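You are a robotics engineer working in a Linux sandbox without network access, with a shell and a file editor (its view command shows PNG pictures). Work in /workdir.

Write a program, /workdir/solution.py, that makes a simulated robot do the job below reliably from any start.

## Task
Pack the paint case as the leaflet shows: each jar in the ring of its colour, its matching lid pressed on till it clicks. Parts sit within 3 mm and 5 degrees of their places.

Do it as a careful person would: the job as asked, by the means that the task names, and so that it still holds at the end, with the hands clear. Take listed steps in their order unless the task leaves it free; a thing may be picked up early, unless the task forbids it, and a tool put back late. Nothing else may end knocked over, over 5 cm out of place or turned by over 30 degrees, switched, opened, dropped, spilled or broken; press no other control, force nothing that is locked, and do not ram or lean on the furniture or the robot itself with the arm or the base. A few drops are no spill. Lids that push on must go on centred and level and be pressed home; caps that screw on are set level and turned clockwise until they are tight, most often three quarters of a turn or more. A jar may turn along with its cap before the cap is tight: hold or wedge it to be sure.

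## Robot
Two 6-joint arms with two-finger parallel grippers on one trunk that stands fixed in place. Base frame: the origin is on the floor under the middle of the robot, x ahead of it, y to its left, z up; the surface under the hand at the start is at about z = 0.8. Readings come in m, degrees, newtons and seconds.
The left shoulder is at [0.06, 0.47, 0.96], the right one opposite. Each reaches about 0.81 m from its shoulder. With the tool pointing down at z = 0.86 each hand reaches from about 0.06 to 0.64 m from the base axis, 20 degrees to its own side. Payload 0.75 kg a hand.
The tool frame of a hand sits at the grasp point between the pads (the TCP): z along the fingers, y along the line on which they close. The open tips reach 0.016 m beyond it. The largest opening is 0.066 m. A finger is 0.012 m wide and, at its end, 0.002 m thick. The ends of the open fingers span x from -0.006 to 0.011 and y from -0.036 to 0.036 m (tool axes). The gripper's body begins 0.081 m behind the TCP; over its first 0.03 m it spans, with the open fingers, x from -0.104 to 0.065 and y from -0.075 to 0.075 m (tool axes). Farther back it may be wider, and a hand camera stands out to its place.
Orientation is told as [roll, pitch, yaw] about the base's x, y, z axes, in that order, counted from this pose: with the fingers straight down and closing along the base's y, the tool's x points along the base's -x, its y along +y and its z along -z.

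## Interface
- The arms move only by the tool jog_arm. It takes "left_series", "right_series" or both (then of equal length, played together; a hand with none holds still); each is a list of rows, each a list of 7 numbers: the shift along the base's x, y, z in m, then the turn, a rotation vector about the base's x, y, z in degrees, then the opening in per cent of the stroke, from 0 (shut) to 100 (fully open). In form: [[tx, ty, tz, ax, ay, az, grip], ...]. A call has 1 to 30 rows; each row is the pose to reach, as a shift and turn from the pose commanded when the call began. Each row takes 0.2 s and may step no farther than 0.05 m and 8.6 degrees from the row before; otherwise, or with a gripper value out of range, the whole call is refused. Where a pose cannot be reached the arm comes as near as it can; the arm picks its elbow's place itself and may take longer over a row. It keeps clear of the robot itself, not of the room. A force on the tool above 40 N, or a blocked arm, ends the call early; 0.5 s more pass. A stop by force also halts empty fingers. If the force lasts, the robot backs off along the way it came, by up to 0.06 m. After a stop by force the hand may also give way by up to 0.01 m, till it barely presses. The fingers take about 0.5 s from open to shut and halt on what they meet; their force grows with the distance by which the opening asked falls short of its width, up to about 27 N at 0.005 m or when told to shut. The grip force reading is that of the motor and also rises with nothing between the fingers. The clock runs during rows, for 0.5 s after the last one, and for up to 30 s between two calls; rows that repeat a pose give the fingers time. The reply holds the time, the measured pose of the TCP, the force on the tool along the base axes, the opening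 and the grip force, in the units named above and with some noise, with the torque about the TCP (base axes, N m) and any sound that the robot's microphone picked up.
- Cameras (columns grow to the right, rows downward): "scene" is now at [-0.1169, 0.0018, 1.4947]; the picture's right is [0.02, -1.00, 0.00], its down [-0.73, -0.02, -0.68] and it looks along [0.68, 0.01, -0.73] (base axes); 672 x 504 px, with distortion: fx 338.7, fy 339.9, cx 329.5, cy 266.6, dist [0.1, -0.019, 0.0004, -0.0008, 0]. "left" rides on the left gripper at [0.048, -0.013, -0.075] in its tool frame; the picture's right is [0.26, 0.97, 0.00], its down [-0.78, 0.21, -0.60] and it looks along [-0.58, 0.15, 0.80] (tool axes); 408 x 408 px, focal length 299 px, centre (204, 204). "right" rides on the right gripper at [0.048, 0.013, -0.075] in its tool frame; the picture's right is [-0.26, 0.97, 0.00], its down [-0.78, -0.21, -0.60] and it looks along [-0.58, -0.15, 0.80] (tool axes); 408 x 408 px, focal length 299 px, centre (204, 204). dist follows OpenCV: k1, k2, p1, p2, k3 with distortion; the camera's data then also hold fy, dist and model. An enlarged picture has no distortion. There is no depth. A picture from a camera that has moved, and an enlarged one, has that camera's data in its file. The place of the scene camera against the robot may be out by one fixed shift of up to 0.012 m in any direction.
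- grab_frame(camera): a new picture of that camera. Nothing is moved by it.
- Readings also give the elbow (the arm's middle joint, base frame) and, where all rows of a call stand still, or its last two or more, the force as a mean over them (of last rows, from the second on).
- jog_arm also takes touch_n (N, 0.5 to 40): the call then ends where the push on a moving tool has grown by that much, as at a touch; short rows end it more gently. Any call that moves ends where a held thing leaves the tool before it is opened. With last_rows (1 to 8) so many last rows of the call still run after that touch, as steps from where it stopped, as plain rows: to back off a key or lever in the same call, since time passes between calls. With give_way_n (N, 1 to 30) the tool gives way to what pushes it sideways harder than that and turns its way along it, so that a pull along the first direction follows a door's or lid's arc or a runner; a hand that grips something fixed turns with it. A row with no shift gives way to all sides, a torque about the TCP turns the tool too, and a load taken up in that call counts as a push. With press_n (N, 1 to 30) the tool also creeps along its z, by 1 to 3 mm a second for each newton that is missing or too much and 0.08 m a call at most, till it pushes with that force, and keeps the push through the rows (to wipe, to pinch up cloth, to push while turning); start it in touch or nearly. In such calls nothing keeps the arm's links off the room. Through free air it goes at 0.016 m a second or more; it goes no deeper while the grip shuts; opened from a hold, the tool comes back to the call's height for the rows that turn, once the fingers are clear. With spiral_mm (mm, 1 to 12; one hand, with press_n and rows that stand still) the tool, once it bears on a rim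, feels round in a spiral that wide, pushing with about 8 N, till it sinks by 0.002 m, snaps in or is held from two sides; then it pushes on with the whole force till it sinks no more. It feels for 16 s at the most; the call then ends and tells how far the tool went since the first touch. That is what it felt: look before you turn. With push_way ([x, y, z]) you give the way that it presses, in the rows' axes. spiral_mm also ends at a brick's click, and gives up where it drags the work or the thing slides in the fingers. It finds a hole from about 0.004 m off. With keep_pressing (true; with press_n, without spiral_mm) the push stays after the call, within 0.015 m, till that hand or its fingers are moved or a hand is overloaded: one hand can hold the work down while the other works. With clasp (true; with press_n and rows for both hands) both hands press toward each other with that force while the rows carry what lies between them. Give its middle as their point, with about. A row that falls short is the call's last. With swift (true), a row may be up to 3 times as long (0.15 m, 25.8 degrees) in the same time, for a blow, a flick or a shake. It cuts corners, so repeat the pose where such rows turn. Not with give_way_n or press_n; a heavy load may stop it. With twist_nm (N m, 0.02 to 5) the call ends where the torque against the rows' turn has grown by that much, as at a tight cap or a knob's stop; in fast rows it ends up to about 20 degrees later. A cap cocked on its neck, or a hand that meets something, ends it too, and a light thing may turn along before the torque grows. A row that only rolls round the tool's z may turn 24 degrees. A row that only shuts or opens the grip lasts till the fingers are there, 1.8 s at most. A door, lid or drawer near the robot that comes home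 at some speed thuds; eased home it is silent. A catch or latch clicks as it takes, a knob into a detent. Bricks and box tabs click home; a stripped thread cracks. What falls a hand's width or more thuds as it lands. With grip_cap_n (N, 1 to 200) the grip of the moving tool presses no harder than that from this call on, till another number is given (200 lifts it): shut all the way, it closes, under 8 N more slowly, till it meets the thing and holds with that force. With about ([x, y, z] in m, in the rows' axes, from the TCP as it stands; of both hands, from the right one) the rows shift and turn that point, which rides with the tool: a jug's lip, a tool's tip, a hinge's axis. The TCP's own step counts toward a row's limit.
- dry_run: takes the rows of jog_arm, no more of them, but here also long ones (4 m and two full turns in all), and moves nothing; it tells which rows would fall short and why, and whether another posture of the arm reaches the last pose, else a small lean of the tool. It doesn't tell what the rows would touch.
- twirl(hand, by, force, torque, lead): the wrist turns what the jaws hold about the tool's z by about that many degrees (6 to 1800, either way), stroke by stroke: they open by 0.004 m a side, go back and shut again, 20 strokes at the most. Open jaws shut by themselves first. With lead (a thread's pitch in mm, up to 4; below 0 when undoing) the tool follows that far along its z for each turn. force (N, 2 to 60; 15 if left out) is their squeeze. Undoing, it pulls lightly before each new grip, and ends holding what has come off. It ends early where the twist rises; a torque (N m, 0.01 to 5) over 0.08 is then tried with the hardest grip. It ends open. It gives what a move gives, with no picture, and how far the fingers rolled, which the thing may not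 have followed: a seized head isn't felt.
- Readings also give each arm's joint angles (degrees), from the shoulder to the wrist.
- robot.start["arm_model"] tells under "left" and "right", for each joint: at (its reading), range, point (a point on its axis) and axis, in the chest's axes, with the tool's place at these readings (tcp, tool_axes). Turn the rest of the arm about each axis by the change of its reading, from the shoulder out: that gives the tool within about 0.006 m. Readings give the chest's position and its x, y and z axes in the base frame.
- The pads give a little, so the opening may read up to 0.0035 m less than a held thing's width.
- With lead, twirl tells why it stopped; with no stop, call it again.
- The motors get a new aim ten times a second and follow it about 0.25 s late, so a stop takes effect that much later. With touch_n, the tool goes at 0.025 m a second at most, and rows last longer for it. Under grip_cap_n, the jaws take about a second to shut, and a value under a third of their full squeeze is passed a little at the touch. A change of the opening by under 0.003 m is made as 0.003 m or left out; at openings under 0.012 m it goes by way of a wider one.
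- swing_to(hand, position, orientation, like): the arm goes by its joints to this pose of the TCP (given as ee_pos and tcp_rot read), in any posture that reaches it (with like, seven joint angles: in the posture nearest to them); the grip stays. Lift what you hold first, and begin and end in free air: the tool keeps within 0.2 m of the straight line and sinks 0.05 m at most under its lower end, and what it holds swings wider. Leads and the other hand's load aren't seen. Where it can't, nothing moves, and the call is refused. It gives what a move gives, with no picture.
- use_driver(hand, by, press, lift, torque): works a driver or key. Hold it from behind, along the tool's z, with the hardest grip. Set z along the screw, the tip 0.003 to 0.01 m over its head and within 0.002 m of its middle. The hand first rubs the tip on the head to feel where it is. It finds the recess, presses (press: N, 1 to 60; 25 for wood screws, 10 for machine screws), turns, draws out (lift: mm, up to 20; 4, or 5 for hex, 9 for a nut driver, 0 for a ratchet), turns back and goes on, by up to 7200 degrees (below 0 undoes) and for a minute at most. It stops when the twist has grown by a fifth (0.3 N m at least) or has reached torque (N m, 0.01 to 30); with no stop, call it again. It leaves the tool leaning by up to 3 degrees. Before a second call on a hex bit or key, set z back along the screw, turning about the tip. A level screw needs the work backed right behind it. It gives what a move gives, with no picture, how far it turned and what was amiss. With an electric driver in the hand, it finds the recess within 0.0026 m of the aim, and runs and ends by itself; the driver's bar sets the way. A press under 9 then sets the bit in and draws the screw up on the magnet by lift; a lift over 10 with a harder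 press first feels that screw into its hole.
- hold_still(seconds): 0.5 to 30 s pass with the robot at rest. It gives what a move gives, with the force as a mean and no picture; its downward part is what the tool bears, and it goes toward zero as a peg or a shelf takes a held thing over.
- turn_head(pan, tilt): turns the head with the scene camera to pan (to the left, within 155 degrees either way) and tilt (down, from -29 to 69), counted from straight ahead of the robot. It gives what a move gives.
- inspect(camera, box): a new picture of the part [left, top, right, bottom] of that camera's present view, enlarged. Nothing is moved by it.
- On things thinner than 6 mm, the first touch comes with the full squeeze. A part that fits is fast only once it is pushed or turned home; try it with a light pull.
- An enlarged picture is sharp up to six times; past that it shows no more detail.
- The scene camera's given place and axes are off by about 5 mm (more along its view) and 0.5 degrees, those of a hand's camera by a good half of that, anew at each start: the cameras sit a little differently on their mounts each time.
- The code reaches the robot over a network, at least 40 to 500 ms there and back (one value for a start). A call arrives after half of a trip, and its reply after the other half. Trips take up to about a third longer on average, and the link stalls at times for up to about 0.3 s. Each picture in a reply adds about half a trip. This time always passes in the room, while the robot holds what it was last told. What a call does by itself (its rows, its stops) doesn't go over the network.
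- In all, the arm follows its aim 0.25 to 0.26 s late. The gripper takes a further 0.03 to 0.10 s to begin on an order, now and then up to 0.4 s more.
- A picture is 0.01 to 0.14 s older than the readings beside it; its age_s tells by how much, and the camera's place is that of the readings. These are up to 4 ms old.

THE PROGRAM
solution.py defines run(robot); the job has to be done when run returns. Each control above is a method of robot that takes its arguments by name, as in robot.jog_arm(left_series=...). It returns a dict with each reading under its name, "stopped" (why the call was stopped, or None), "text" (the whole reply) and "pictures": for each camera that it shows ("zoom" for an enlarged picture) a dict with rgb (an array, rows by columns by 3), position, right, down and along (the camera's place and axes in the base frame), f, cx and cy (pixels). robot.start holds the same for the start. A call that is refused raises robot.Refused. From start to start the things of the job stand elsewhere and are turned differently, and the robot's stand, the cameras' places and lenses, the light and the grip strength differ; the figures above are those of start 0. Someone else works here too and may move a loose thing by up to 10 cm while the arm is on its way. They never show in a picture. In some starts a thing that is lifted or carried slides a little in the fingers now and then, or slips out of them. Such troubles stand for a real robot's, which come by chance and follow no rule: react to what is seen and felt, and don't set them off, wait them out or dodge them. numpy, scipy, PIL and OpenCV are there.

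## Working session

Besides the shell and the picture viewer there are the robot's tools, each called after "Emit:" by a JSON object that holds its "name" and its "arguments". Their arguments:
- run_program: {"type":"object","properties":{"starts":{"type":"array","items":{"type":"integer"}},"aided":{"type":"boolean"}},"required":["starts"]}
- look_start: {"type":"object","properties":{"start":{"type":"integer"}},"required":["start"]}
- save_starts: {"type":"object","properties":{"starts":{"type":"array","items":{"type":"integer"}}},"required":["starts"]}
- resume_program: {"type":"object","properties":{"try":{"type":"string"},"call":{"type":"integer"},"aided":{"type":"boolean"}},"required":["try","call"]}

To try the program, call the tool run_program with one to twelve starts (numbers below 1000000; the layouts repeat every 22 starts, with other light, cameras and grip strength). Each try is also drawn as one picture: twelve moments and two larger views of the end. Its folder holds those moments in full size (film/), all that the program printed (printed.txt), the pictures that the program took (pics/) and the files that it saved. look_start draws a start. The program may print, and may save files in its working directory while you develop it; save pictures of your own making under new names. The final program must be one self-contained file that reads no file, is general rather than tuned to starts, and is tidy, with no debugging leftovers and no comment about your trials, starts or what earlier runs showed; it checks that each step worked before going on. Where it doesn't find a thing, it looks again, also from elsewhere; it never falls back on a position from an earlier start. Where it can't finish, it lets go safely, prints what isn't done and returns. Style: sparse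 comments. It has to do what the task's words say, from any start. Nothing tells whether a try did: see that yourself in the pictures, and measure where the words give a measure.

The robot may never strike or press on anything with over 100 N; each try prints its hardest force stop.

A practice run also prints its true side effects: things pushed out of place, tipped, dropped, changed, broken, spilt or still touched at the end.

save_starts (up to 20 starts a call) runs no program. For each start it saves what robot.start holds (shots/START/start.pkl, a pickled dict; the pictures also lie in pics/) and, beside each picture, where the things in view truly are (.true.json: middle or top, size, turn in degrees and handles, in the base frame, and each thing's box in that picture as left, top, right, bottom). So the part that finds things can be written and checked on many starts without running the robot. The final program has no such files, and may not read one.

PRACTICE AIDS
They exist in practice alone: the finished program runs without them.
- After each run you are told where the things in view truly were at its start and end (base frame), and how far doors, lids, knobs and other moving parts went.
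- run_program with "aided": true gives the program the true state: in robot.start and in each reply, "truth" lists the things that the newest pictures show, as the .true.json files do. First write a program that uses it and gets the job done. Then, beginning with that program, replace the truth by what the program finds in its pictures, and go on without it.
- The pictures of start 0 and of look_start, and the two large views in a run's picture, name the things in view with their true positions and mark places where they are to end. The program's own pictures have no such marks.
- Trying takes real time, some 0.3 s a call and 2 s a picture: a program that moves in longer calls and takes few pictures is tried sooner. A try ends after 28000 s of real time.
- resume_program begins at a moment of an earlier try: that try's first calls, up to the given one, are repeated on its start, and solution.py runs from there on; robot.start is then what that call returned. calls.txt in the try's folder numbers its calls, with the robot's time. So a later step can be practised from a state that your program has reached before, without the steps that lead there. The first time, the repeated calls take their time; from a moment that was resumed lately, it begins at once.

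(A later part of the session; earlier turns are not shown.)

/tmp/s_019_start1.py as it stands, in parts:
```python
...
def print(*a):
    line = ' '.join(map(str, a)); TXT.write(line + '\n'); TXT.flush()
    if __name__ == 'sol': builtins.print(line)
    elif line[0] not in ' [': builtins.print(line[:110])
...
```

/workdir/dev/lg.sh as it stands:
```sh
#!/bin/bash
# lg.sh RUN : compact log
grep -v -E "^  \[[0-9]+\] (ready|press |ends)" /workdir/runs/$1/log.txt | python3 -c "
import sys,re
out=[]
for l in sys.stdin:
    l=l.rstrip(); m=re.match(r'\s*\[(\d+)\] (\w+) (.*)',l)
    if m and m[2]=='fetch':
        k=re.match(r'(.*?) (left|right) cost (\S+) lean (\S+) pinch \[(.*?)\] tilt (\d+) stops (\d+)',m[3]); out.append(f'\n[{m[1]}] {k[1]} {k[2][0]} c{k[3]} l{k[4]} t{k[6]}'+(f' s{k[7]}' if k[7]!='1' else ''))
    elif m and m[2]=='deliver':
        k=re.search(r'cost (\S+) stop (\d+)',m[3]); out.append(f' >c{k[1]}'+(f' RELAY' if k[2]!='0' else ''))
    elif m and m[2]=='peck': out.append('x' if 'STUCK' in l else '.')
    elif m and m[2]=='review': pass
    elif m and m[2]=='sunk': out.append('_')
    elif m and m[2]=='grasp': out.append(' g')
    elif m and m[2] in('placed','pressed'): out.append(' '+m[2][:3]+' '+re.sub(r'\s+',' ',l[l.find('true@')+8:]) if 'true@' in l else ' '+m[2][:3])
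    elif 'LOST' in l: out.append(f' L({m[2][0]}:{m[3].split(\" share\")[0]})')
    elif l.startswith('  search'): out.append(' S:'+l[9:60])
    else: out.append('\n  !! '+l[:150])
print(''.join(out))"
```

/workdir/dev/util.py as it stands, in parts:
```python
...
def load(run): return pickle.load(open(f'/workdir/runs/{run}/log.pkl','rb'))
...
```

Emit:
{"name": "run_program", "arguments": {"starts": [2,4,3,11], "aided": true}}

```text
start 2: the program ran to its end; ended at 806 s after 562 calls; force stops 0; side effects: none; picture: runs/022_start2/film.png
truly, at the start (base frame, m): beech paint case middle [0.356, -0.051, 0.817], turned -101.0 degrees; white pigment jar middle [0.37, 0.334, 0.831], turned -90.0 degrees; yellow pigment jar middle [0.469, 0.249, 0.831], turned 169.0 degrees; red pigment jar middle [0.46, 0.401, 0.831], turned 55.0 degrees; green pigment jar middle [0.471, 0.189, 0.831], turned -150.0 degrees; blue pigment jar middle [0.37, 0.406, 0.831], turned -90.0 degrees; black pigment jar middle [0.44, 0.334, 0.831], turned -90.0 degrees; pale divider middle [0.422, -0.348, 0.828], turned -91.0 degrees; dark divider middle [0.472, -0.349, 0.828], turned -91.0 degrees; teal stone muller middle [0.372, -0.454, 0.844], turned -49.0 degrees; brown binder bottle middle [0.368, -0.264, 0.851], turned -91.0 degrees; white mixing cup middle [0.237, -0.311, 0.822], turned -101.0 degrees; pink brush soap middle [0.294, -0.466, 0.837], turned 36.0 degrees; white jar lid middle [0.296, 0.446, 0.814], turned 162.0 degrees; yellow jar lid middle [0.3, 0.262, 0.814], turned -90.0 degrees; red jar lid middle [0.37, 0.19, 0.814], turned -90.0 degrees
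truly, at the end (base frame, m): beech paint case middle [0.356, -0.051, 0.817], turned -101.0 degrees; white pigment jar middle [0.409, 0.062, 0.832], turned -132.0 degrees; yellow pigment jar middle [0.399, 0.005, 0.832], turned 147.0 degrees; red pigment jar middle [0.389, -0.052, 0.832], turned 34.0 degrees; green pigment jar middle [0.347, 0.074, 0.832], turned 179.0 degrees; blue pigment jar middle [0.337, 0.016, 0.832], turned -132.0 degrees; black pigment jar middle [0.325, -0.04, 0.832], turned -141.0 degrees; pale divider middle [0.339, -0.143, 0.829], turned -101.0 degrees; dark divider middle [0.339, -0.142, 0.829], turned 169.0 degrees; teal stone muller middle [0.378, -0.118, 0.845], turned -1.0 degrees; brown binder bottle middle [0.367, -0.179, 0.852], turned -83.0 degrees; white mixing cup middle [0.311, -0.105, 0.837], turned -28.0 degrees; pink brush soap middle [0.299, -0.166, 0.838], turned 80.0 degrees; white jar lid middle [0.409, 0.062, 0.852], turned 24.0 degrees; yellow jar lid middle [0.399, 0.005, 0.852], turned -33.0 degrees; red jar lid middle [0.389, -0.052, 0.852], turned -81.0 degrees
the black lid is not where it was
The case is packed.
END calls 562 t=945 clock=806

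start 4: the program ran to its end; ended at 1358 s after 815 calls; force stops 1, the hardest at 40 N; side effects: none; picture: runs/022_start4/film.png
truly, at the start (base frame, m): beech paint case middle [0.516, -0.08, 0.817], turned -90.0 degrees; white pigment jar middle [0.535, 0.335, 0.831], turned -92.0 degrees; yellow pigment jar middle [0.603, 0.261, 0.831], turned -92.0 degrees; red pigment jar middle [0.607, 0.405, 0.831], turned -92.0 degrees; green pigment jar middle [0.629, 0.19, 0.831], turned 133.0 degrees; blue pigment jar middle [0.537, 0.407, 0.831], turned -92.0 degrees; black pigment jar middle [0.633, 0.325, 0.831], turned -22.0 degrees; pale divider middle [0.569, -0.356, 0.828], turned -90.0 degrees; dark divider middle [0.619, -0.356, 0.828], turned -90.0 degrees; teal stone muller middle [0.45, -0.405, 0.844], turned 137.0 degrees; brown binder bottle middle [0.489, -0.307, 0.851], turned -90.0 degrees; white mixing cup middle [0.4, -0.52, 0.828], turned -103.0 degrees; pink brush soap middle [0.525, -0.39, 0.837], turned -148.0 degrees; white jar lid middle [0.43, 0.406, 0.813], turned 166.0 degrees; yellow jar lid middle [0.463, 0.265, 0.814], turned -92.0 degrees; red jar lid middle [0.531, 0.191, 0.814], turned -92.0 degrees
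truly, at the end (base frame, m): beech paint case middle [0.516, -0.08, 0.817], turned -90.0 degrees; white pigment jar middle [0.548, 0.04, 0.832], turned -92.0 degrees; yellow pigment jar middle [0.548, -0.018, 0.832], turned -152.0 degrees; red pigment jar middle [0.548, -0.076, 0.832], turned -68.0 degrees; green pigment jar middle [0.484, 0.041, 0.832], turned 111.0 degrees; blue pigment jar middle [0.485, -0.017, 0.832], turned -102.0 degrees; black pigment jar middle [0.484, -0.076, 0.832], turned 11.0 degrees; pale divider middle [0.516, -0.173, 0.829], turned 90.0 degrees; dark divider middle [0.516, -0.173, 0.829], turned -180.0 degrees; teal stone muller middle [0.551, -0.141, 0.845], turned 166.0 degrees; brown binder bottle middle [0.551, -0.204, 0.852], turned -70.0 degrees; white mixing cup middle [0.481, -0.143, 0.837], turned -73.0 degrees; pink brush soap middle [0.481, -0.204, 0.838], turned -90.0 degrees; white jar lid middle [0.548, 0.04, 0.852], turned -84.0 degrees; yellow jar lid middle [0.548, -0.018, 0.852], turned 8.0 degrees; red jar lid middle [0.548, -0.076, 0.852], turned -152.0 degrees
the left arm was stopped: stopped in row 4 (left hand): the held thing left the tool; the commanded pose is no
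the black jar has to be taken in another way
the left arm was stopped: stopped in row 7 (left hand): the force on the tool passed its limit at 40 N (the re
the black jar does not go in
The case is packed.
END calls 815 t=1459 clock=1358

start 3: the program ran to its end; ended at 1378 s after 720 calls; force stops 0; side effects: none; picture: runs/022_start3/film.png
truly, at the start (base frame, m): beech paint case middle [0.478, 0.053, 0.817], turned -88.0 degrees; white pigment jar middle [0.478, 0.424, 0.831], turned -141.0 degrees; yellow pigment jar middle [0.613, 0.362, 0.818], turned 93.0 degrees; red pigment jar middle [0.547, 0.54, 0.831], turned -70.0 degrees; green pigment jar middle [0.54, 0.29, 0.831], turned -90.0 degrees; blue pigment jar middle [0.473, 0.525, 0.831], turned -102.0 degrees; black pigment jar middle [0.613, 0.45, 0.818], turned -87.0 degrees; pale divider middle [0.494, -0.233, 0.828], turned -85.0 degrees; dark divider middle [0.544, -0.229, 0.828], turned -85.0 degrees; teal stone muller middle [0.526, -0.356, 0.844], turned -85.0 degrees; brown binder bottle middle [0.431, -0.158, 0.851], turned -37.0 degrees; white mixing cup middle [0.356, -0.365, 0.832], turned -43.0 degrees; pink brush soap middle [0.35, -0.271, 0.834], turned -83.0 degrees; white jar lid middle [0.384, 0.501, 0.814], turned 24.0 degrees; yellow jar lid middle [0.373, 0.373, 0.814], turned -93.0 degrees; red jar lid middle [0.441, 0.303, 0.814], turned -110.0 degrees
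truly, at the end (base frame, m): beech paint case middle [0.478, 0.054, 0.817], turned -88.0 degrees; white pigment jar middle [0.505, 0.175, 0.832], turned 170.0 degrees; yellow pigment jar middle [0.507, 0.118, 0.832], turned 12.0 degrees; red pigment jar middle [0.51, 0.06, 0.832], turned -128.0 degrees; green pigment jar middle [0.441, 0.173, 0.832], turned -114.0 degrees; blue pigment jar middle [0.444, 0.115, 0.832], turned -150.0 degrees; black pigment jar middle [0.446, 0.057, 0.832], turned -9.0 degrees; pale divider middle [0.482, -0.04, 0.829], turned -88.0 degrees; dark divider middle [0.482, -0.04, 0.829], turned -178.0 degrees; teal stone muller middle [0.514, -0.007, 0.845], turned -23.0 degrees; brown binder bottle middle [0.517, -0.07, 0.852], turned -25.0 degrees; white mixing cup middle [0.446, -0.01, 0.837], turned -146.0 degrees; pink brush soap middle [0.448, -0.073, 0.838], turned -178.0 degrees; white jar lid middle [0.505, 0.175, 0.852], turned 57.0 degrees; yellow jar lid middle [0.507, 0.118, 0.852], turned -44.0 degrees; red jar lid middle [0.51, 0.06, 0.852], turned -80.0 degrees
the left arm was stopped: stopped in row 6 (left hand): the held thing left the tool; the commanded pose is no
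the left arm was stopped: stopped in row 1 (left hand): the held thing left the tool; the commanded pose is no
the left arm was stopped: stopped in row 10 (left hand): the held thing left the tool; the commanded pose is n
the black jar is caught on the way down
The case is packed.
END calls 720 t=1430 clock=1377

start 11: the program ran to its end; ended at 1215 s after 709 calls; force stops 0; side effects: none; picture: runs/022_start11/film.png
truly, at the start (base frame, m): beech paint case middle [0.444, 0.008, 0.817], turned -91.0 degrees; white pigment jar middle [0.457, 0.381, 0.831], turned -3.0 degrees; yellow pigment jar middle [0.562, 0.304, 0.831], turned -156.0 degrees; red pigment jar middle [0.607, 0.428, 0.818], turned 74.0 degrees; green pigment jar middle [0.571, 0.24, 0.831], turned 162.0 degrees; blue pigment jar middle [0.513, 0.459, 0.831], turned -127.0 degrees; black pigment jar middle [0.54, 0.384, 0.831], turned -90.0 degrees; pale divider middle [0.502, -0.265, 0.828], turned -87.0 degrees; dark divider middle [0.552, -0.263, 0.828], turned -87.0 degrees; teal stone muller middle [0.502, -0.384, 0.844], turned 104.0 degrees; brown binder bottle middle [0.441, -0.212, 0.851], turned -76.0 degrees; white mixing cup middle [0.404, -0.486, 0.822], turned 176.0 degrees; pink brush soap middle [0.388, -0.285, 0.837], turned -115.0 degrees; white jar lid middle [0.406, 0.503, 0.812], turned 35.0 degrees; yellow jar lid middle [0.36, 0.284, 0.812], turned 47.0 degrees; red jar lid middle [0.47, 0.24, 0.814], turned -90.0 degrees
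truly, at the end (base frame, m): beech paint case middle [0.443, 0.008, 0.817], turned -91.0 degrees; white pigment jar middle [0.476, 0.128, 0.832], turned -43.0 degrees; yellow pigment jar middle [0.476, 0.07, 0.832], turned -177.0 degrees; red pigment jar middle [0.475, 0.012, 0.832], turned 66.0 degrees; green pigment jar middle [0.412, 0.128, 0.832], turned 150.0 degrees; blue pigment jar middle [0.412, 0.07, 0.832], turned -177.0 degrees; black pigment jar middle [0.411, 0.013, 0.832], turned -125.0 degrees; pale divider middle [0.443, -0.086, 0.829], turned -91.0 degrees; dark divider middle [0.442, -0.086, 0.829], turned 179.0 degrees; teal stone muller middle [0.477, -0.056, 0.845], turned 134.0 degrees; brown binder bottle middle [0.478, -0.117, 0.852], turned -67.0 degrees; white mixing cup middle [0.408, -0.052, 0.837], turned -54.0 degrees; pink brush soap middle [0.406, -0.116, 0.838], turned -90.0 degrees; white jar lid middle [0.476, 0.128, 0.852], turned -96.0 degrees; yellow jar lid middle [0.476, 0.07, 0.852], turned -125.0 degrees; red jar lid middle [0.475, 0.012, 0.852], turned -158.0 degrees
The case is packed.
END calls 709 t=1295 clock=1215
```

```bash
cd /workdir; for r in 022_start2 022_start4 022_start3 022_start11; do echo "== $r"; dev/lg.sh $r | cut -c1-200; done
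```

```text
== 022_start2
 S:r cup [(0.69, 90, (264, -324)), (0.69, 90, (264, -3 S:l white lid [(0.7, 40, (309, 440)), (0.56, 30, (312
[27] pale divider r c0.1 l0 t1 g >c0.0._ pla [ 0.55 0.87 -0. ] tilt 0
[55] dark divider r c0.1 l0 t0 g >c0.0..._ pla [-0.73 0.46 0. ] tilt 0
[87] muller r c0.0 l0 t1 g >c0.0._ pla  [-0.42 -0.62 0. ] tilt 0
[113] bottle r c0.0 l0 t0 g >c0.0._ pla  [-0.44 0.22 -0.1 ] tilt 0
[148] cup r c4.1 l70 t89 s46 g >c2.5._ pla  [-0.41 1.13 0.5 ] tilt 0
[176] soap r c0.0 l0 t2 g >c0.0._ pla  [-0.24 0.99 -0. ] tilt 0
[208] yellow jar l c0.3 l16 t0 L(l:green jar) L(l:green jar) g >c0.1._ pla  [-1.18 -0.48 -0. ] tilt 0
[232] white jar l c0.1 l0 t0 g >c0.1._ pla  [-1.04 -1.54 0. ] tilt 0
[256] blue jar l c0.0 l0 t1 g >c0.0._ pla  [-0.14 0.56 -0. ] tilt 0
[280] green jar l c0.0 l0 t0 g >c0.0._ pla  [-0. -0.49 0. ] tilt 0
[304] black jar l c0.2 l8 t1 g >c0.2x._ pla  [-0.88 -0.53 0. ] tilt 0
[332] red jar l c0.7 l16 t1 g >c0.6._ pla  [-1.32 0.58 -0. ] tilt 0
[357] yellow lid l c0.5 l8 t5 g >c0.1. pla  [-0.7 0.48 1.7 ] tilt 0 pre  [-0.7 0.48 -0.3 ] tilt 0
[396] blue lid l c0.2 l0 t2 g >c0.0. pla
[421] red lid l c1.2 l16 t0 g >c0.6. pla  [-0.88 0.39 -0.3 ] tilt 0
[446] green lid l c0.2 l0 t0 g >c0.0. pla
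[471] black lid l c0.5 l8 t1 L(l:black lid)
  !! the black lid is not where it was S:s black lid [(0.78, 2, (359, 308)), (0.78, 1, (362, S:l black lid [(0.79, 1, (365, 309)), (0.79, 1, (364,
[487] black lid l c0.5 l8 t0 g >c0.1. pla pre
[528] white lid l c0.5 l8 t25 g >c0.0. pla  [-0.87 -0.77 -0.3 ] tilt 0
  !! The case is packed.
  !! END calls 562 t=945 clock=806
== 022_start4
 S:l white lid [(0.71, 39, (446, 400)), (0.71, 21, (44
[24] pale divider r c0.1 l0 t0 g >c0.0x._ pla [-0. 0. -0.] tilt 0 S:r dark divider [(0.71, 1, (625, -365)), (0.71, 1, (
[61] dark divider r c0.4 l8 t1 g >c0.0..._ pla [-0.49 0.31 -0. ] tilt 0
[92] muller r c0.3 l16 t1 g >c0.1._ pla  [-0.99 0. -0. ] tilt 0
[117] bottle r c0.1 l8 t1 g >c0.0._ pla  [ 0.01 0. -0.1 ] tilt 0
[143] cup r c0.0 l0 t0 g >c0.0.__ pla  [ 1. -0. 0.5] tilt 0
[173] soap r c0.0 l0 t1 g >c0.0.____ pla  [-0. 0. -0.] tilt 0
[217] red jar l c3.9 l48 t0 g >c1.9._ pla  [ 0. 1. -0.] tilt 0
[241] yellow jar l c2.2 l40 t0 g >c0.9._ pla  [ 1. 0. -0.] tilt 0
[265] white jar l c1.3 l24 t1 g >c0.8 L(s:white jar)._ pla  [ 0. -1. -0.] tilt 0
[289] blue jar l c1.1 l24 t1 g >c0.6._ pla  [-1. 0. -0.] tilt 0
[313] green jar l c0.9 l24 t0 g >c0.2._ pla  [ 0. 1. -0.] tilt 0
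[337] black jar l c2.3 l32 t2 g >c1.6
  !! the left arm was stopped: stopped in row 4 (left hand): the held thing left the tool; the commanded pose is now the measured one S:s black jar [(0.62, 88, (668, 304)), (0.39, 64, (66 S:l black ja
[368] black jar l c95.4 l80 t81 s163
  !! the black jar has to be taken in another way
[379] black jar l c102.0 l100 t83 s163
  !! the left arm was stopped: stopped in row 7 (left hand): the force on the tool passed its limit at 40 N (the readings are from after the stop); the com
[392] black jar l c101.6 l112 t85 s163 g >c7.8 RELAY_
[421] black jar l c5.1 l56 t89 s154 g >c3.5xxxxxxxxxxxx
  !! the black jar does not go in >c3.0._ pla  [-1. -0. -0.] tilt 0
[511] yellow lid l c2.8 l40 t4 g >c0.9xxxxxx. pla  [-0.41 0.32 -0.3 ] tilt 0
[577] red lid l c5.7 l0 t4 s24 g >c5.6 RELAY_
[600] red lid r c2.5 l32 t1 g >c0.5. pla  [-0.33 -0.27 1.7 ] tilt 0 pre  [-0.32 -0.28 -0.3 ] tilt 0
[640] blue lid l c1.7 l24 t0 g >c0.6. pla pre
[680] green lid l c0.9 l16 t0 g >c0.2x. pla
[710] black lid l c2.9 l40 t1 g >c0.9xx. pla pre
[761] white lid l c1.7 l32 t24 g >c0.8 L(s:white jar)x. pla  [-1.03 -0.22 1.7 ] tilt 0 pre  [-0.03 0.79 -0.3 ] tilt 0
  !! The case is packed.
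  !! END calls 815 t=1459 clock=1358
== 022_start3
 S:s soap [(0.29, 0, (347, -268)), (0.27, 20, (342, -2 S:s soap [(0.37, 16, (350, -259)), (0.29, 18, (346, - S:r soap [(0.68, 19, (360, -265)), (0.68, 19, (359, - S:r cup [(0.58, 16, (362, -360)), (0.
[31] pale divider r c0.8 l8 t0 g >c0.7 L(r:pale divider). L(r:pale divider)_ pla [ 0.08 0.75 -0. ] tilt 0
[59] dark divider r c0.4 l16 t1 g >c0.1..._ pla [-0.26 0.78 -0. ] tilt 0
[91] muller r c1.3 l32 t0 g >c0.5.__ pla  [-0.77 -1.12 -0. ] tilt 0
[120] bottle r c0.7 l16 t1 g >c0.4._ pla  [ 0.3 -0.32 -0.1 ] tilt 0
[146] cup r c0.7 l16 t16 g >c0.6._ pla  [-0.16 0.82 0.5 ] tilt 0
[172] soap r c0.3 l8 t19 g >c0.3 L(r:case) L(r:case)._ L(r:case) pla  [ 0.88 0.62 -0. ] tilt 0 L(r:pale divider)
[204] red jar l c0.5 l16 t0 g >c0.3._ pla  [-0.88 0.19 -0. ] tilt 0
[228] white jar l c0.0 l0 t0 g >c0.0._ pla  [-0.98 -0.76 -0. ] tilt 0
[252] blue jar l c0.0 l0 t0 g >c0.0._ pla  [-0.11 1.15 -0. ] tilt 0
[276] green jar l c0.0 l0 t0 g >c0.0._ pla  [-1.18 0.21 -0. ] tilt 0
[309] yellow jar l c8.4 l112 t83 s235 g >c6.1 RELAY_
[331] yellow jar l c2.7 l40 t88 g >c0.9
  !! the left arm was stopped: stopped in row 6 (left hand): the held thing left the tool; the commanded pose is now the measured one S:s yellow jar [(0.72, 89, (536, 434)), (0.71, 89, (5 S:l yellow j
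[363] yellow jar l c7.5 l90 t91 s217 g L(l:yellow jar) >c5.9 RELAY
  !! the left arm was stopped: stopped in row 1 (left hand): the held thing left the tool; the commanded pose is now the measured one S:s yellow jar [(0.76, 0, (546, 407)), (0.76, 0, (545 S:l yellow j
[386] yellow jar l c0.1 l8 t0 g >c0.1._ pla  [-0.95 -0.78 -0. ] tilt 0
[419] black jar l c10.5 l112 t87 s226 g >c6.9 RELAY_
[441] black jar l c3.5 l40 t89 g
  !! the left arm was stopped: stopped in row 10 (left hand): the held thing left the tool; the commanded pose is now the measured one S:s black jar [(0.75, 90, (514, 486)), (0.75, 90, (51 S:l black j
[463] black jar l c3.8 l40 t92 g >c1.4x.
  !! the black jar is caught on the way down >c1.6._ pla  [-1.08 1.16 -0. ] tilt 0
[502] red lid l c1.0 l16 t2 g >c0.4. pla  [-0.25 0.7 -0.3 ] tilt 0
[527] yellow lid l c0.4 l8 t4 g >c0.1. pla  [-0.47 0.42 1.7 ] tilt 0 pre  [-1.47 0.45 -0.3 ] tilt 0
[566] black lid l c0.3 l8 t1 g >c0.1. pla pre
[607] white lid l c0.2 l0 t4 g >c0.1. pla  [-0.13 0.02 1.7 ] tilt 0 pre  [ 0.88 -0.01 -0.3 ] tilt 0
[647] blue lid l c0.2 l0 t3 g >c0.0. pla pre
[687] green lid l c0.2 l0 t1 g >c0.0. pla L(r:pale divider)
  !! The case is packed.
  !! END calls 720 t=1430 clock=1377
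== 022_start11
 S:s mill [(0.48, 0, (474, -550)), (0.47, 0, (474, -55 S:s red jar [(0.3, 0, (576, 236)), (0.29, 1, (546, 38 S:r cup [(0.73, 87, (401, -462)), (0.73, 87, (401, -4 S:l red jar [(0.83, 90, (591, 433)), 
[31] pale divider r c0.1 l0 t0 g >c0.0._ pla [ 1.02 -0.36 -0. ] tilt 0
[59] dark divider r c0.1 l0 t1 g >c0.0.x....x._ pla  [ 0.56 0.86 -0. ] tilt 0
[110] muller r c0.3 l16 t0 g >c0.1.___ pla  [ 2.44 -1.87 -0. ] tilt 0
[142] muller r c0.3 l16 t1 g >c0.1.__ pla  [ 1.43 -0.89 -0. ] tilt 0
[170] bottle r c0.1 l8 t1 g >c0.0.____ pla  [ 0.4 1.18 -0.1 ] tilt 0
[217] cup r c9.5 l100 t89 s55 g >c6.1 RELAY_
[238] cup r c3.1 l40 t92 g >c0.8._ pla  [-0.36 -0.93 0.5 ] tilt 0
[266] soap r c0.0 l0 t2 g >c0.0.___ pla  [ 0.64 -0.83 -0. ] tilt 0
[305] yellow jar l c0.2 l8 t0 L(l:green jar) g >c0.2._ pla  [-0.55 -1.09 -0. ] tilt 0
[329] black jar l c0.2 l8 t1 g >c0.2x._ pla  [-0.42 -1.08 -0. ] tilt 0
[357] white jar l c0.0 l0 t1 g >c0.0._ pla  [ 0.44 -1.08 -0. ] tilt 0
[381] green jar l c0.1 l8 t0 g >c0.0._ pla  [-0.44 -1.11 -0. ] tilt 0
[405] blue jar l c0.0 l0 t0 g >c0.0._ pla  [ 0.55 -0.08 -0. ] tilt 0
[438] red jar l c9.6 l112 t88 s154 g >c7.1 RELAY_
[460] red jar l c3.6 l40 t89 g >c1.4._ pla  [ 0.44 -0.06 -0. ] tilt 0
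[486] red lid l c1.2 l16 t1 g >c0.5x. pla  [-1.06 -0.84 1.7 ] tilt 0 pre  [-1.07 -0.84 -0.3 ] tilt 0
[529] yellow lid l c0.8 l16 t24 g >c0.3x. pla  [ 0.29 -0.61 1.7 ] tilt 0 pre  [ 1.29 -0.59 -0.3 ] tilt 0
[573] black lid l c0.4 l8 t1 g >c0.1. pla pre
[611] white lid l c0.8 l8 t19 g >c0.0. pla  [-0.53 -2.28 1.7 ] tilt 0 pre  [-0.53 -2.27 -0.3 ] tilt 0
[651] blue lid l c0.2 l0 t3 g >c0.0. pla
[676] green lid l c0.2 l0 t0 g >c0.0. pla
  !! The case is packed.
  !! END calls 709 t=1295 clock=1215
```

View /workdir/runs/022_start3/film.png

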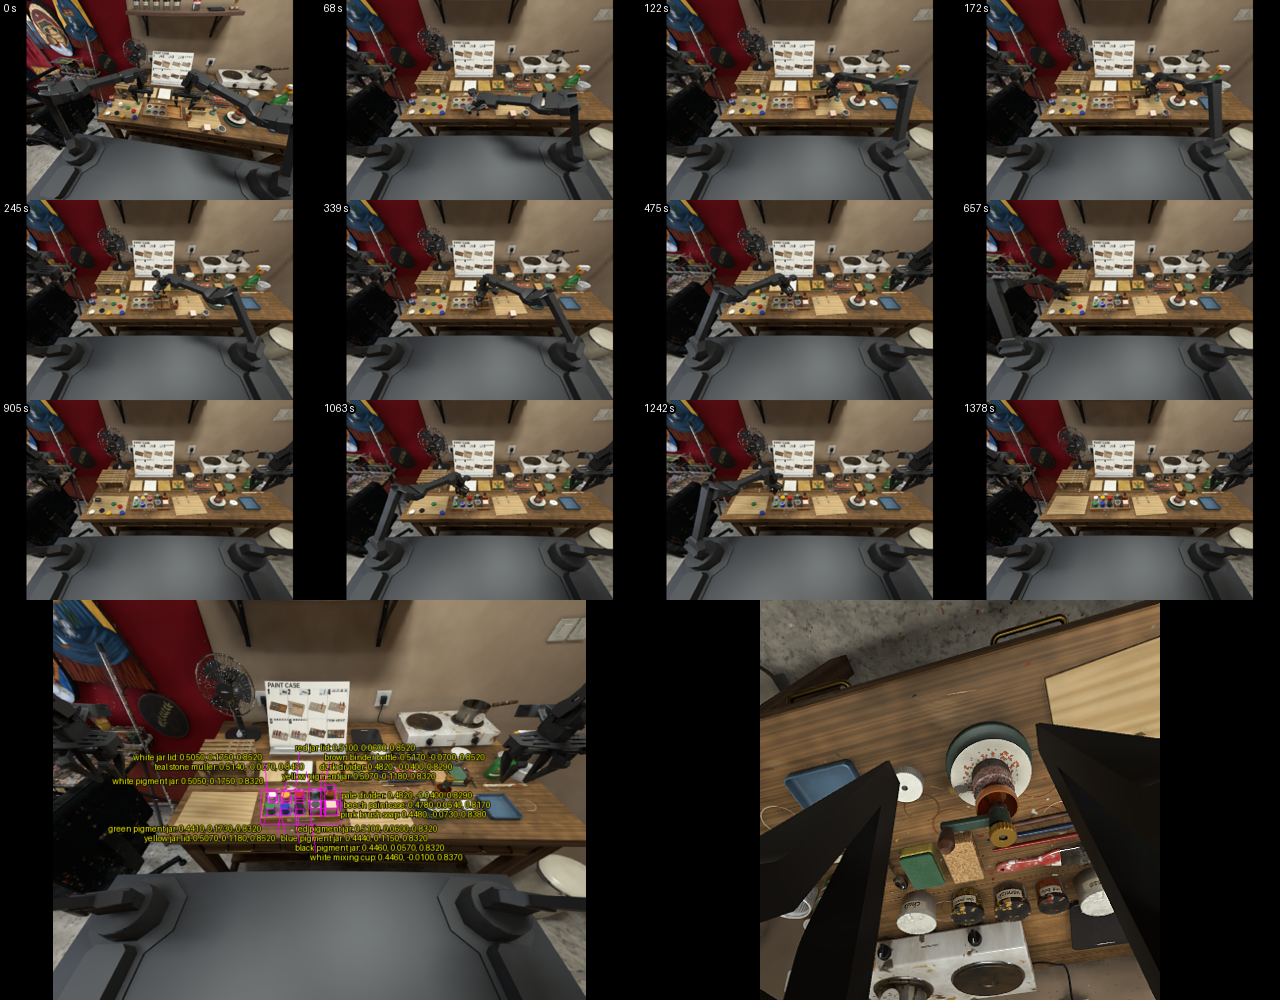

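```bash
cd /workdir/dev; cat > rd.py <<'EOF'
"""rd.py RUN lo hi [thing]: readings per call"""
import sys,pickle,numpy as np
L=pickle.load(open(f'/workdir/runs/{sys.argv[1]}/log.pkl','rb')); th=sys.argv[4].replace('_',' ') if len(sys.argv)>4 else None
for n in range(int(sys.argv[2]),int(sys.argv[3])+1):
    f,k,r=L[n]; s=''
    if f=='jog_arm':
        a=[x for x in k if 'series' in x][0].split('_')[0]
        s=f"{a[0]} {len(k[a+'_series'])}r g{k[a+'_series'][-1][6]*.66:.0f} pos {r[a+'_ee_pos']} w {r[a+'_width']*1e3:.1f} gf {r[a+'_grip_force']} F {r[a+'_wrist_force']} {(r['stopped'] or '')[:60]} {[w for w in ('thud','click','snap','knock','clatter','crack') if w in r['text']] or ''}"
    else: s=f+' '+k.get('camera','')
    if th and f!='jog_arm': s+=''.join(f" {t['centre']} tilt {t['tilt']}" for t in r.get('truth',[]) if all(w in t['name'] for w in th.split()) and ('lid' in th)==('lid' in t['name']))
    print(n,s)
EOF
python3 rd.py 022_start3 331 342 yellow_jar; echo; python3 rd.py 022_start3 363 376 yellow_jar; echo; python3 rd.py 022_start3 441 451 black_jar; echo; python3 rd.py 022_start4 337 353 black_jar
```

```text
331 grab_frame left [0.525, 0.416, 0.826] tilt 90
332 l 30r g48 pos [0.5065, 0.4052, 0.886] w 47.5 gf 0.0 F [-14.5, 3.9, 0.2]  
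333 l 28r g48 pos [0.5293, 0.3615, 0.8791] w 47.5 gf 0.0 F [2.0, -2.2, 4.6]  
334 grab_frame left [0.525, 0.416, 0.826] tilt 90
335 l 4r g48 pos [0.5272, 0.384, 0.8551] w 47.5 gf 0.0 F [15.7, -9.1, -7.0]  
336 grab_frame left [0.525, 0.416, 0.826] tilt 90
337 l 2r g48 pos [0.5279, 0.3912, 0.8511] w 47.5 gf 0.0 F [2.3, -2.0, 3.1]  
338 l 3r g48 pos [0.5264, 0.4004, 0.8404] w 47.5 gf 0.0 F [5.9, -3.8, 0.6]  
339 l 3r g48 pos [0.5279, 0.4045, 0.8391] w 47.5 gf 0.1 F [2.1, -1.2, 1.8]  
340 l 2r g26 pos [0.5279, 0.4046, 0.839] w 34.3 gf 27.1 F [1.2, -1.4, 3.7]  
341 l 10r g26 pos [0.5297, 0.4028, 0.8826] w 34.3 gf 27.0 F [1.0, -0.2, -7.2]  
342 grab_frame left [0.527, 0.414, 0.869] tilt 90

363 inspect scene [0.526, 0.403, 0.826] tilt 90
364 l 20r g48 pos [0.5176, 0.4001, 0.8793] w 47.5 gf 0.0 F [-10.3, 2.6, 1.5]  
365 grab_frame left [0.526, 0.403, 0.826] tilt 90
366 l 3r g48 pos [0.5205, 0.3925, 0.8565] w 47.5 gf 0.1 F [2.3, -1.4, 4.0]  
367 grab_frame left [0.526, 0.403, 0.826] tilt 90
368 l 3r g48 pos [0.5224, 0.391, 0.8438] w 47.5 gf 0.1 F [-11.5, 0.8, 1.4]  
369 l 3r g48 pos [0.5252, 0.3898, 0.8339] w 47.5 gf 0.0 F [-8.0, 2.2, 3.0]  
370 l 4r g48 pos [0.5265, 0.3891, 0.8286] w 47.5 gf 0.1 F [-7.4, 1.4, 4.4]  
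371 l 2r g26 pos [0.5268, 0.3889, 0.8285] w 34.0 gf 25.4 F [-7.6, 1.2, 3.7]  
372 l 10r g26 pos [0.5275, 0.3881, 0.8709] w 35.6 gf 0.1 F [1.5, -0.3, -7.5]  
373 grab_frame left [0.532, 0.389, 0.835] tilt 18
374 l 30r g26 pos [0.5271, 0.3887, 0.8764] w 25.7 gf 0.1 F [-6.5, 1.3, -0.9] stopped in row 1 (left hand): the held thing left the tool;  
375 l 9r g26 pos [0.5284, 0.3889, 0.9229] w 25.7 gf 0.0 F [1.6, -0.5, -7.8]  
376 l 20r g26 pos [0.3005, 0.4953, 1.1293] w 25.7 gf 0.0 F [8.3, -0.2, 5.5]  

441 grab_frame left [0.506, 0.493, 0.826] tilt 90
442 l 30r g48 pos [0.4852, 0.5093, 0.8889] w 48.5 gf 0.0 F [-13.0, -3.1, 0.3]  
443 l 25r g48 pos [0.5051, 0.5472, 0.8731] w 48.5 gf 0.0 F [2.1, 2.2, 4.8]  
444 grab_frame left [0.506, 0.493, 0.826] tilt 90
445 l 4r g48 pos [0.5024, 0.5254, 0.8517] w 48.5 gf 0.1 F [14.2, 6.8, -4.5]  
446 grab_frame left [0.506, 0.493, 0.826] tilt 90
447 l 2r g48 pos [0.5036, 0.5175, 0.8452] w 48.5 gf 0.1 F [-1.6, -0.4, 2.5]  
448 l 3r g48 pos [0.5032, 0.5104, 0.8387] w 48.5 gf 0.1 F [2.4, 1.2, 3.3]  
449 l 4r g48 pos [0.5022, 0.5038, 0.8319] w 48.5 gf 0.0 F [4.3, 1.2, 2.3]  
450 l 2r g26 pos [0.502, 0.5036, 0.8315] w 34.7 gf 24.2 F [2.9, 2.2, 3.3]  
451 l 10r g26 pos [0.5024, 0.5042, 0.8767] w 26.4 gf 0.0 F [-2.4, -1.7, 0.7] stopped in row 10 (left hand): the held thing left the tool; 

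337 grab_frame left [0.633, 0.325, 0.831] tilt 0
338 l 14r g48 pos [0.6048, 0.3396, 0.9025] w 47.7 gf 0.0 F [15.3, -3.4, -2.4]  
339 grab_frame left [0.633, 0.325, 0.831] tilt 0
340 l 4r g48 pos [0.6184, 0.3386, 0.8681] w 47.7 gf 0.2 F [-12.8, 2.5, 2.1]  
341 grab_frame left [0.633, 0.325, 0.831] tilt 0
342 l 2r g48 pos [0.6233, 0.3347, 0.862] w 47.7 gf 0.0 F [-12.4, 1.6, 2.0]  
343 l 3r g48 pos [0.6279, 0.3314, 0.8519] w 47.7 gf 0.0 F [-12.5, 3.1, 2.3]  
344 l 4r g48 pos [0.6323, 0.3294, 0.8481] w 47.7 gf 0.0 F [-13.1, 3.0, 2.9]  
345 l 2r g26 pos [0.6326, 0.3288, 0.8474] w 34.7 gf 21.7 F [-12.7, 1.5, 2.4]  
346 l 10r g26 pos [0.6333, 0.3287, 0.8878] w 34.7 gf 22.3 F [0.6, -0.1, -9.5]  
347 grab_frame left [0.634, 0.325, 0.872] tilt 0
348 l 29r g26 pos [0.6347, 0.3273, 0.9501] w 25.6 gf 0.0 F [-0.9, 0.5, 0.6] stopped in row 4 (left hand): the held thing left the tool;  
349 l 18r g26 pos [0.2917, 0.4999, 1.1304] w 25.6 gf 0.1 F [8.7, 0.6, 5.7]  
350 inspect scene [0.682, 0.329, 0.818] tilt 90
351 inspect scene [0.682, 0.329, 0.818] tilt 90
352 inspect scene [0.682, 0.329, 0.818] tilt 90
353 inspect scene [0.682, 0.329, 0.818] tilt 90
```

```bash
cd /workdir/dev; python3 rd.py 022_start4 366 424 black_jar | cut -c1-150 | grep -v inspect; cat mont.py; ls ../runs/022_start4/ ../runs/022_start4/pics | head -20
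```

```text
369 l 22r g48 pos [0.6656, 0.3529, 0.9287] w 47.7 gf 0.0 F [25.0, -2.9, 3.1]  
370 grab_frame left [0.682, 0.329, 0.818] tilt 90
371 l 20r g48 pos [0.2912, 0.5006, 1.131] w 47.7 gf 0.0 F [7.7, 1.4, 5.4]  
380 l 30r g48 pos [0.6568, 0.3255, 0.9163] w 47.7 gf 0.0 F [4.7, -0.2, 3.9]  
381 grab_frame left [0.682, 0.329, 0.818] tilt 90
382 l 7r g48 pos [0.6808, 0.3191, 0.9075] w 48.0 gf 0.3 F [-9.6, 3.2, -0.7] stopped in row 7 (left hand): the force on the tool passed i 
383 l 9r g48 pos [0.6808, 0.3179, 0.954] w 47.7 gf 0.0 F [-25.0, 7.6, -4.6]  
384 l 28r g48 pos [0.2919, 0.5015, 1.1349] w 47.7 gf 0.0 F [7.9, 1.4, 5.4]  
393 l 21r g48 pos [0.6556, 0.3214, 0.9138] w 47.7 gf 0.1 F [4.3, -1.7, 4.1]  
394 grab_frame left [0.682, 0.329, 0.818] tilt 90
395 l 7r g48 pos [0.6697, 0.3293, 0.8495] w 47.7 gf 0.0 F [3.6, -1.8, 4.8]  
396 grab_frame left [0.682, 0.329, 0.818] tilt 90
397 l 2r g48 pos [0.674, 0.3299, 0.841] w 47.5 gf 0.0 F [-22.2, 7.0, 1.5]  
398 l 3r g48 pos [0.68, 0.3302, 0.8315] w 47.5 gf 0.1 F [-20.7, 6.2, 2.4]  
399 l 4r g48 pos [0.6822, 0.3351, 0.8261] w 47.7 gf 0.0 F [-21.4, 7.5, 2.5]  
400 l 2r g26 pos [0.6835, 0.337, 0.8259] w 34.7 gf 22.5 F [-21.3, 6.3, 0.6]  
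401 l 10r g26 pos [0.6846, 0.3369, 0.8633] w 34.7 gf 22.1 F [1.7, -0.6, -7.7]  
402 grab_frame left [0.684, 0.331, 0.856] tilt 90
403 l 24r g26 pos [0.5164, 0.4052, 0.8694] w 34.7 gf 22.3 F [1.6, -0.2, 2.9]  
404 grab_frame left [0.515, 0.401, 0.861] tilt 94
406 l 7r g26 pos [0.5164, 0.4042, 0.8421] w 34.7 gf 22.4 F [1.9, -1.0, 3.4]  
407 l 2r g26 pos [0.516, 0.4042, 0.8371] w 34.7 gf 22.5 F [-0.9, 0.0, 3.0]  
408 l 2r g26 pos [0.516, 0.4045, 0.8345] w 34.7 gf 22.8 F [0.5, -0.7, 5.9]  
409 l 2r g26 pos [0.5166, 0.4046, 0.8345] w 34.7 gf 22.6 F [-0.7, 0.5, 8.7]  
410 l 2r g44 pos [0.5164, 0.4048, 0.8347] w 44.5 gf 0.0 F [-2.7, 1.0, 0.2]  
411 l 9r g44 pos [0.5112, 0.3988, 0.8798] w 44.5 gf 0.0 F [-0.7, 0.8, -6.7]  
412 grab_frame left [0.514, 0.398, 0.826] tilt 90
413 l 17r g44 pos [0.2928, 0.4967, 1.123] w 44.5 gf 0.0 F [3.8, 1.0, 0.2]  
422 l 15r g48 pos [0.5484, 0.4317, 0.8764] w 47.5 gf 0.1 F [-23.0, -2.3, -1.1]  
423 grab_frame left [0.514, 0.398, 0.826] tilt 90
424 l 3r g48 pos [0.5341, 0.4174, 0.8574] w 47.5 gf 0.1 F [23.2, 1.4, -3.9]  
import sys,pickle,cv2,numpy as np
run=sys.argv[1]; L=pickle.load(open(f'/workdir/runs/{run}/log.pkl','rb'))
ims=[]
for a in sys.argv[2:]:
    lo,hi=(map(int,a.split('-')) if '-' in a else (int(a),int(a)))
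    for n in range(lo,hi+1):
        if L[n][0] in('grab_frame','inspect'):
            for k,p in L[n][2]['pictures'].items():
                im=p['rgb'][...,::-1].copy(); im=cv2.resize(im,(int(408*im.shape[1]/im.shape[0]),408)); im=im[:, (im.shape[1]-408)//2:][:,:408].copy()
                cv2.putText(im,f'{n} {k}',(4,16),0,.55,(0,255,255),1); ims.append(im)
ims=ims[:12]; w=min(len(ims),4 if len(ims)>6 else 3)
while len(ims)%w: ims.append(ims[0]*0)
cv2.imwrite('/tmp/m.jpg',np.vstack([np.hstack(ims[i:i+w]) for i in range(0,len(ims),w)]),[1,90])
../runs/022_start4/:
calls.txt
film
film.png
log.pkl
log.txt
pics
printed.txt
solution.py

../runs/022_start4/pics:
000_left.json
000_left.png
000_right.json
000_right.png
000_scene.json
000_scene.png
005_scene.json
005_scene.png
006_zoom.json
```

```bash
cd /workdir; python3 dev/mont.py 022_start4 355 359 370 381 394 396; grep -A3 -E "^(382|397) " runs/022_start4/calls.txt | cut -c1-300 | head -8; python3 - <<'EOF'
import pickle
L=pickle.load(open('/workdir/runs/022_start4/log.pkl','rb'))
print(L[382][2]['text'][:900]); print(L[399][2]['left_tcp_rot'],L[382][2]['left_tcp_rot'])
EOF
```

```text
382 639.1 s jog_arm
383 641.7 s jog_arm
384 648.2 s jog_arm
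385 648.5 s inspect
--
397 664.6 s jog_arm
398 666.0 s jog_arm
399 667.6 s jog_arm
clock: 639.1
left_ee_pos: [0.6808, 0.3191, 0.9075]
left_tcp_rot: [15.7, 16.1, -128.1]
left_wrist_force: [-9.6, 3.2, -0.7]
left_torque: [-0.09, -0.4, -0.04]
left_width: 0.048
left_grip_force: 0.3
left_joint angles: [16.3, 50.1, 0.0, 42.6, -9.2, 66.8, -111.9]
left_elbow: [0.3179, 0.3949, 1.107]
right_ee_pos: [0.2948, -0.4893, 1.1274]
right_tcp_rot: [2.9, -2.0, 2.0]
right_wrist_force: [-0.8, 0.4, -0.3]
right_torque: [-0.02, 0.0, 0.0]
right_width: 0.0514
right_grip_force: 0.0
right_joint angles: [-7.4, -22.9, 0.0, 100.0, 3.2, 101.5, -8.8]
right_elbow: [-0.0009, -0.4622, 1.2602]
left joints allow a turn about the tool's z of: [60.0, -280.0]
chest position: [-0.0001, 0.0, 0.9601]
chest axes: [[1.0, 0.0, 0.0001], [0.0, 1.0, 0.0], [-0.0001, 0.0, 1.0]]
head pan, tilt: [-0.1, 49.9]
stops so far: 1, the hardest at 40 N
stopped in row 7 (left hand): the force on the tool passed its limit at 40 N (th
[-10.8, -25.0, 53.0] [15.7, 16.1, -128.1]
```

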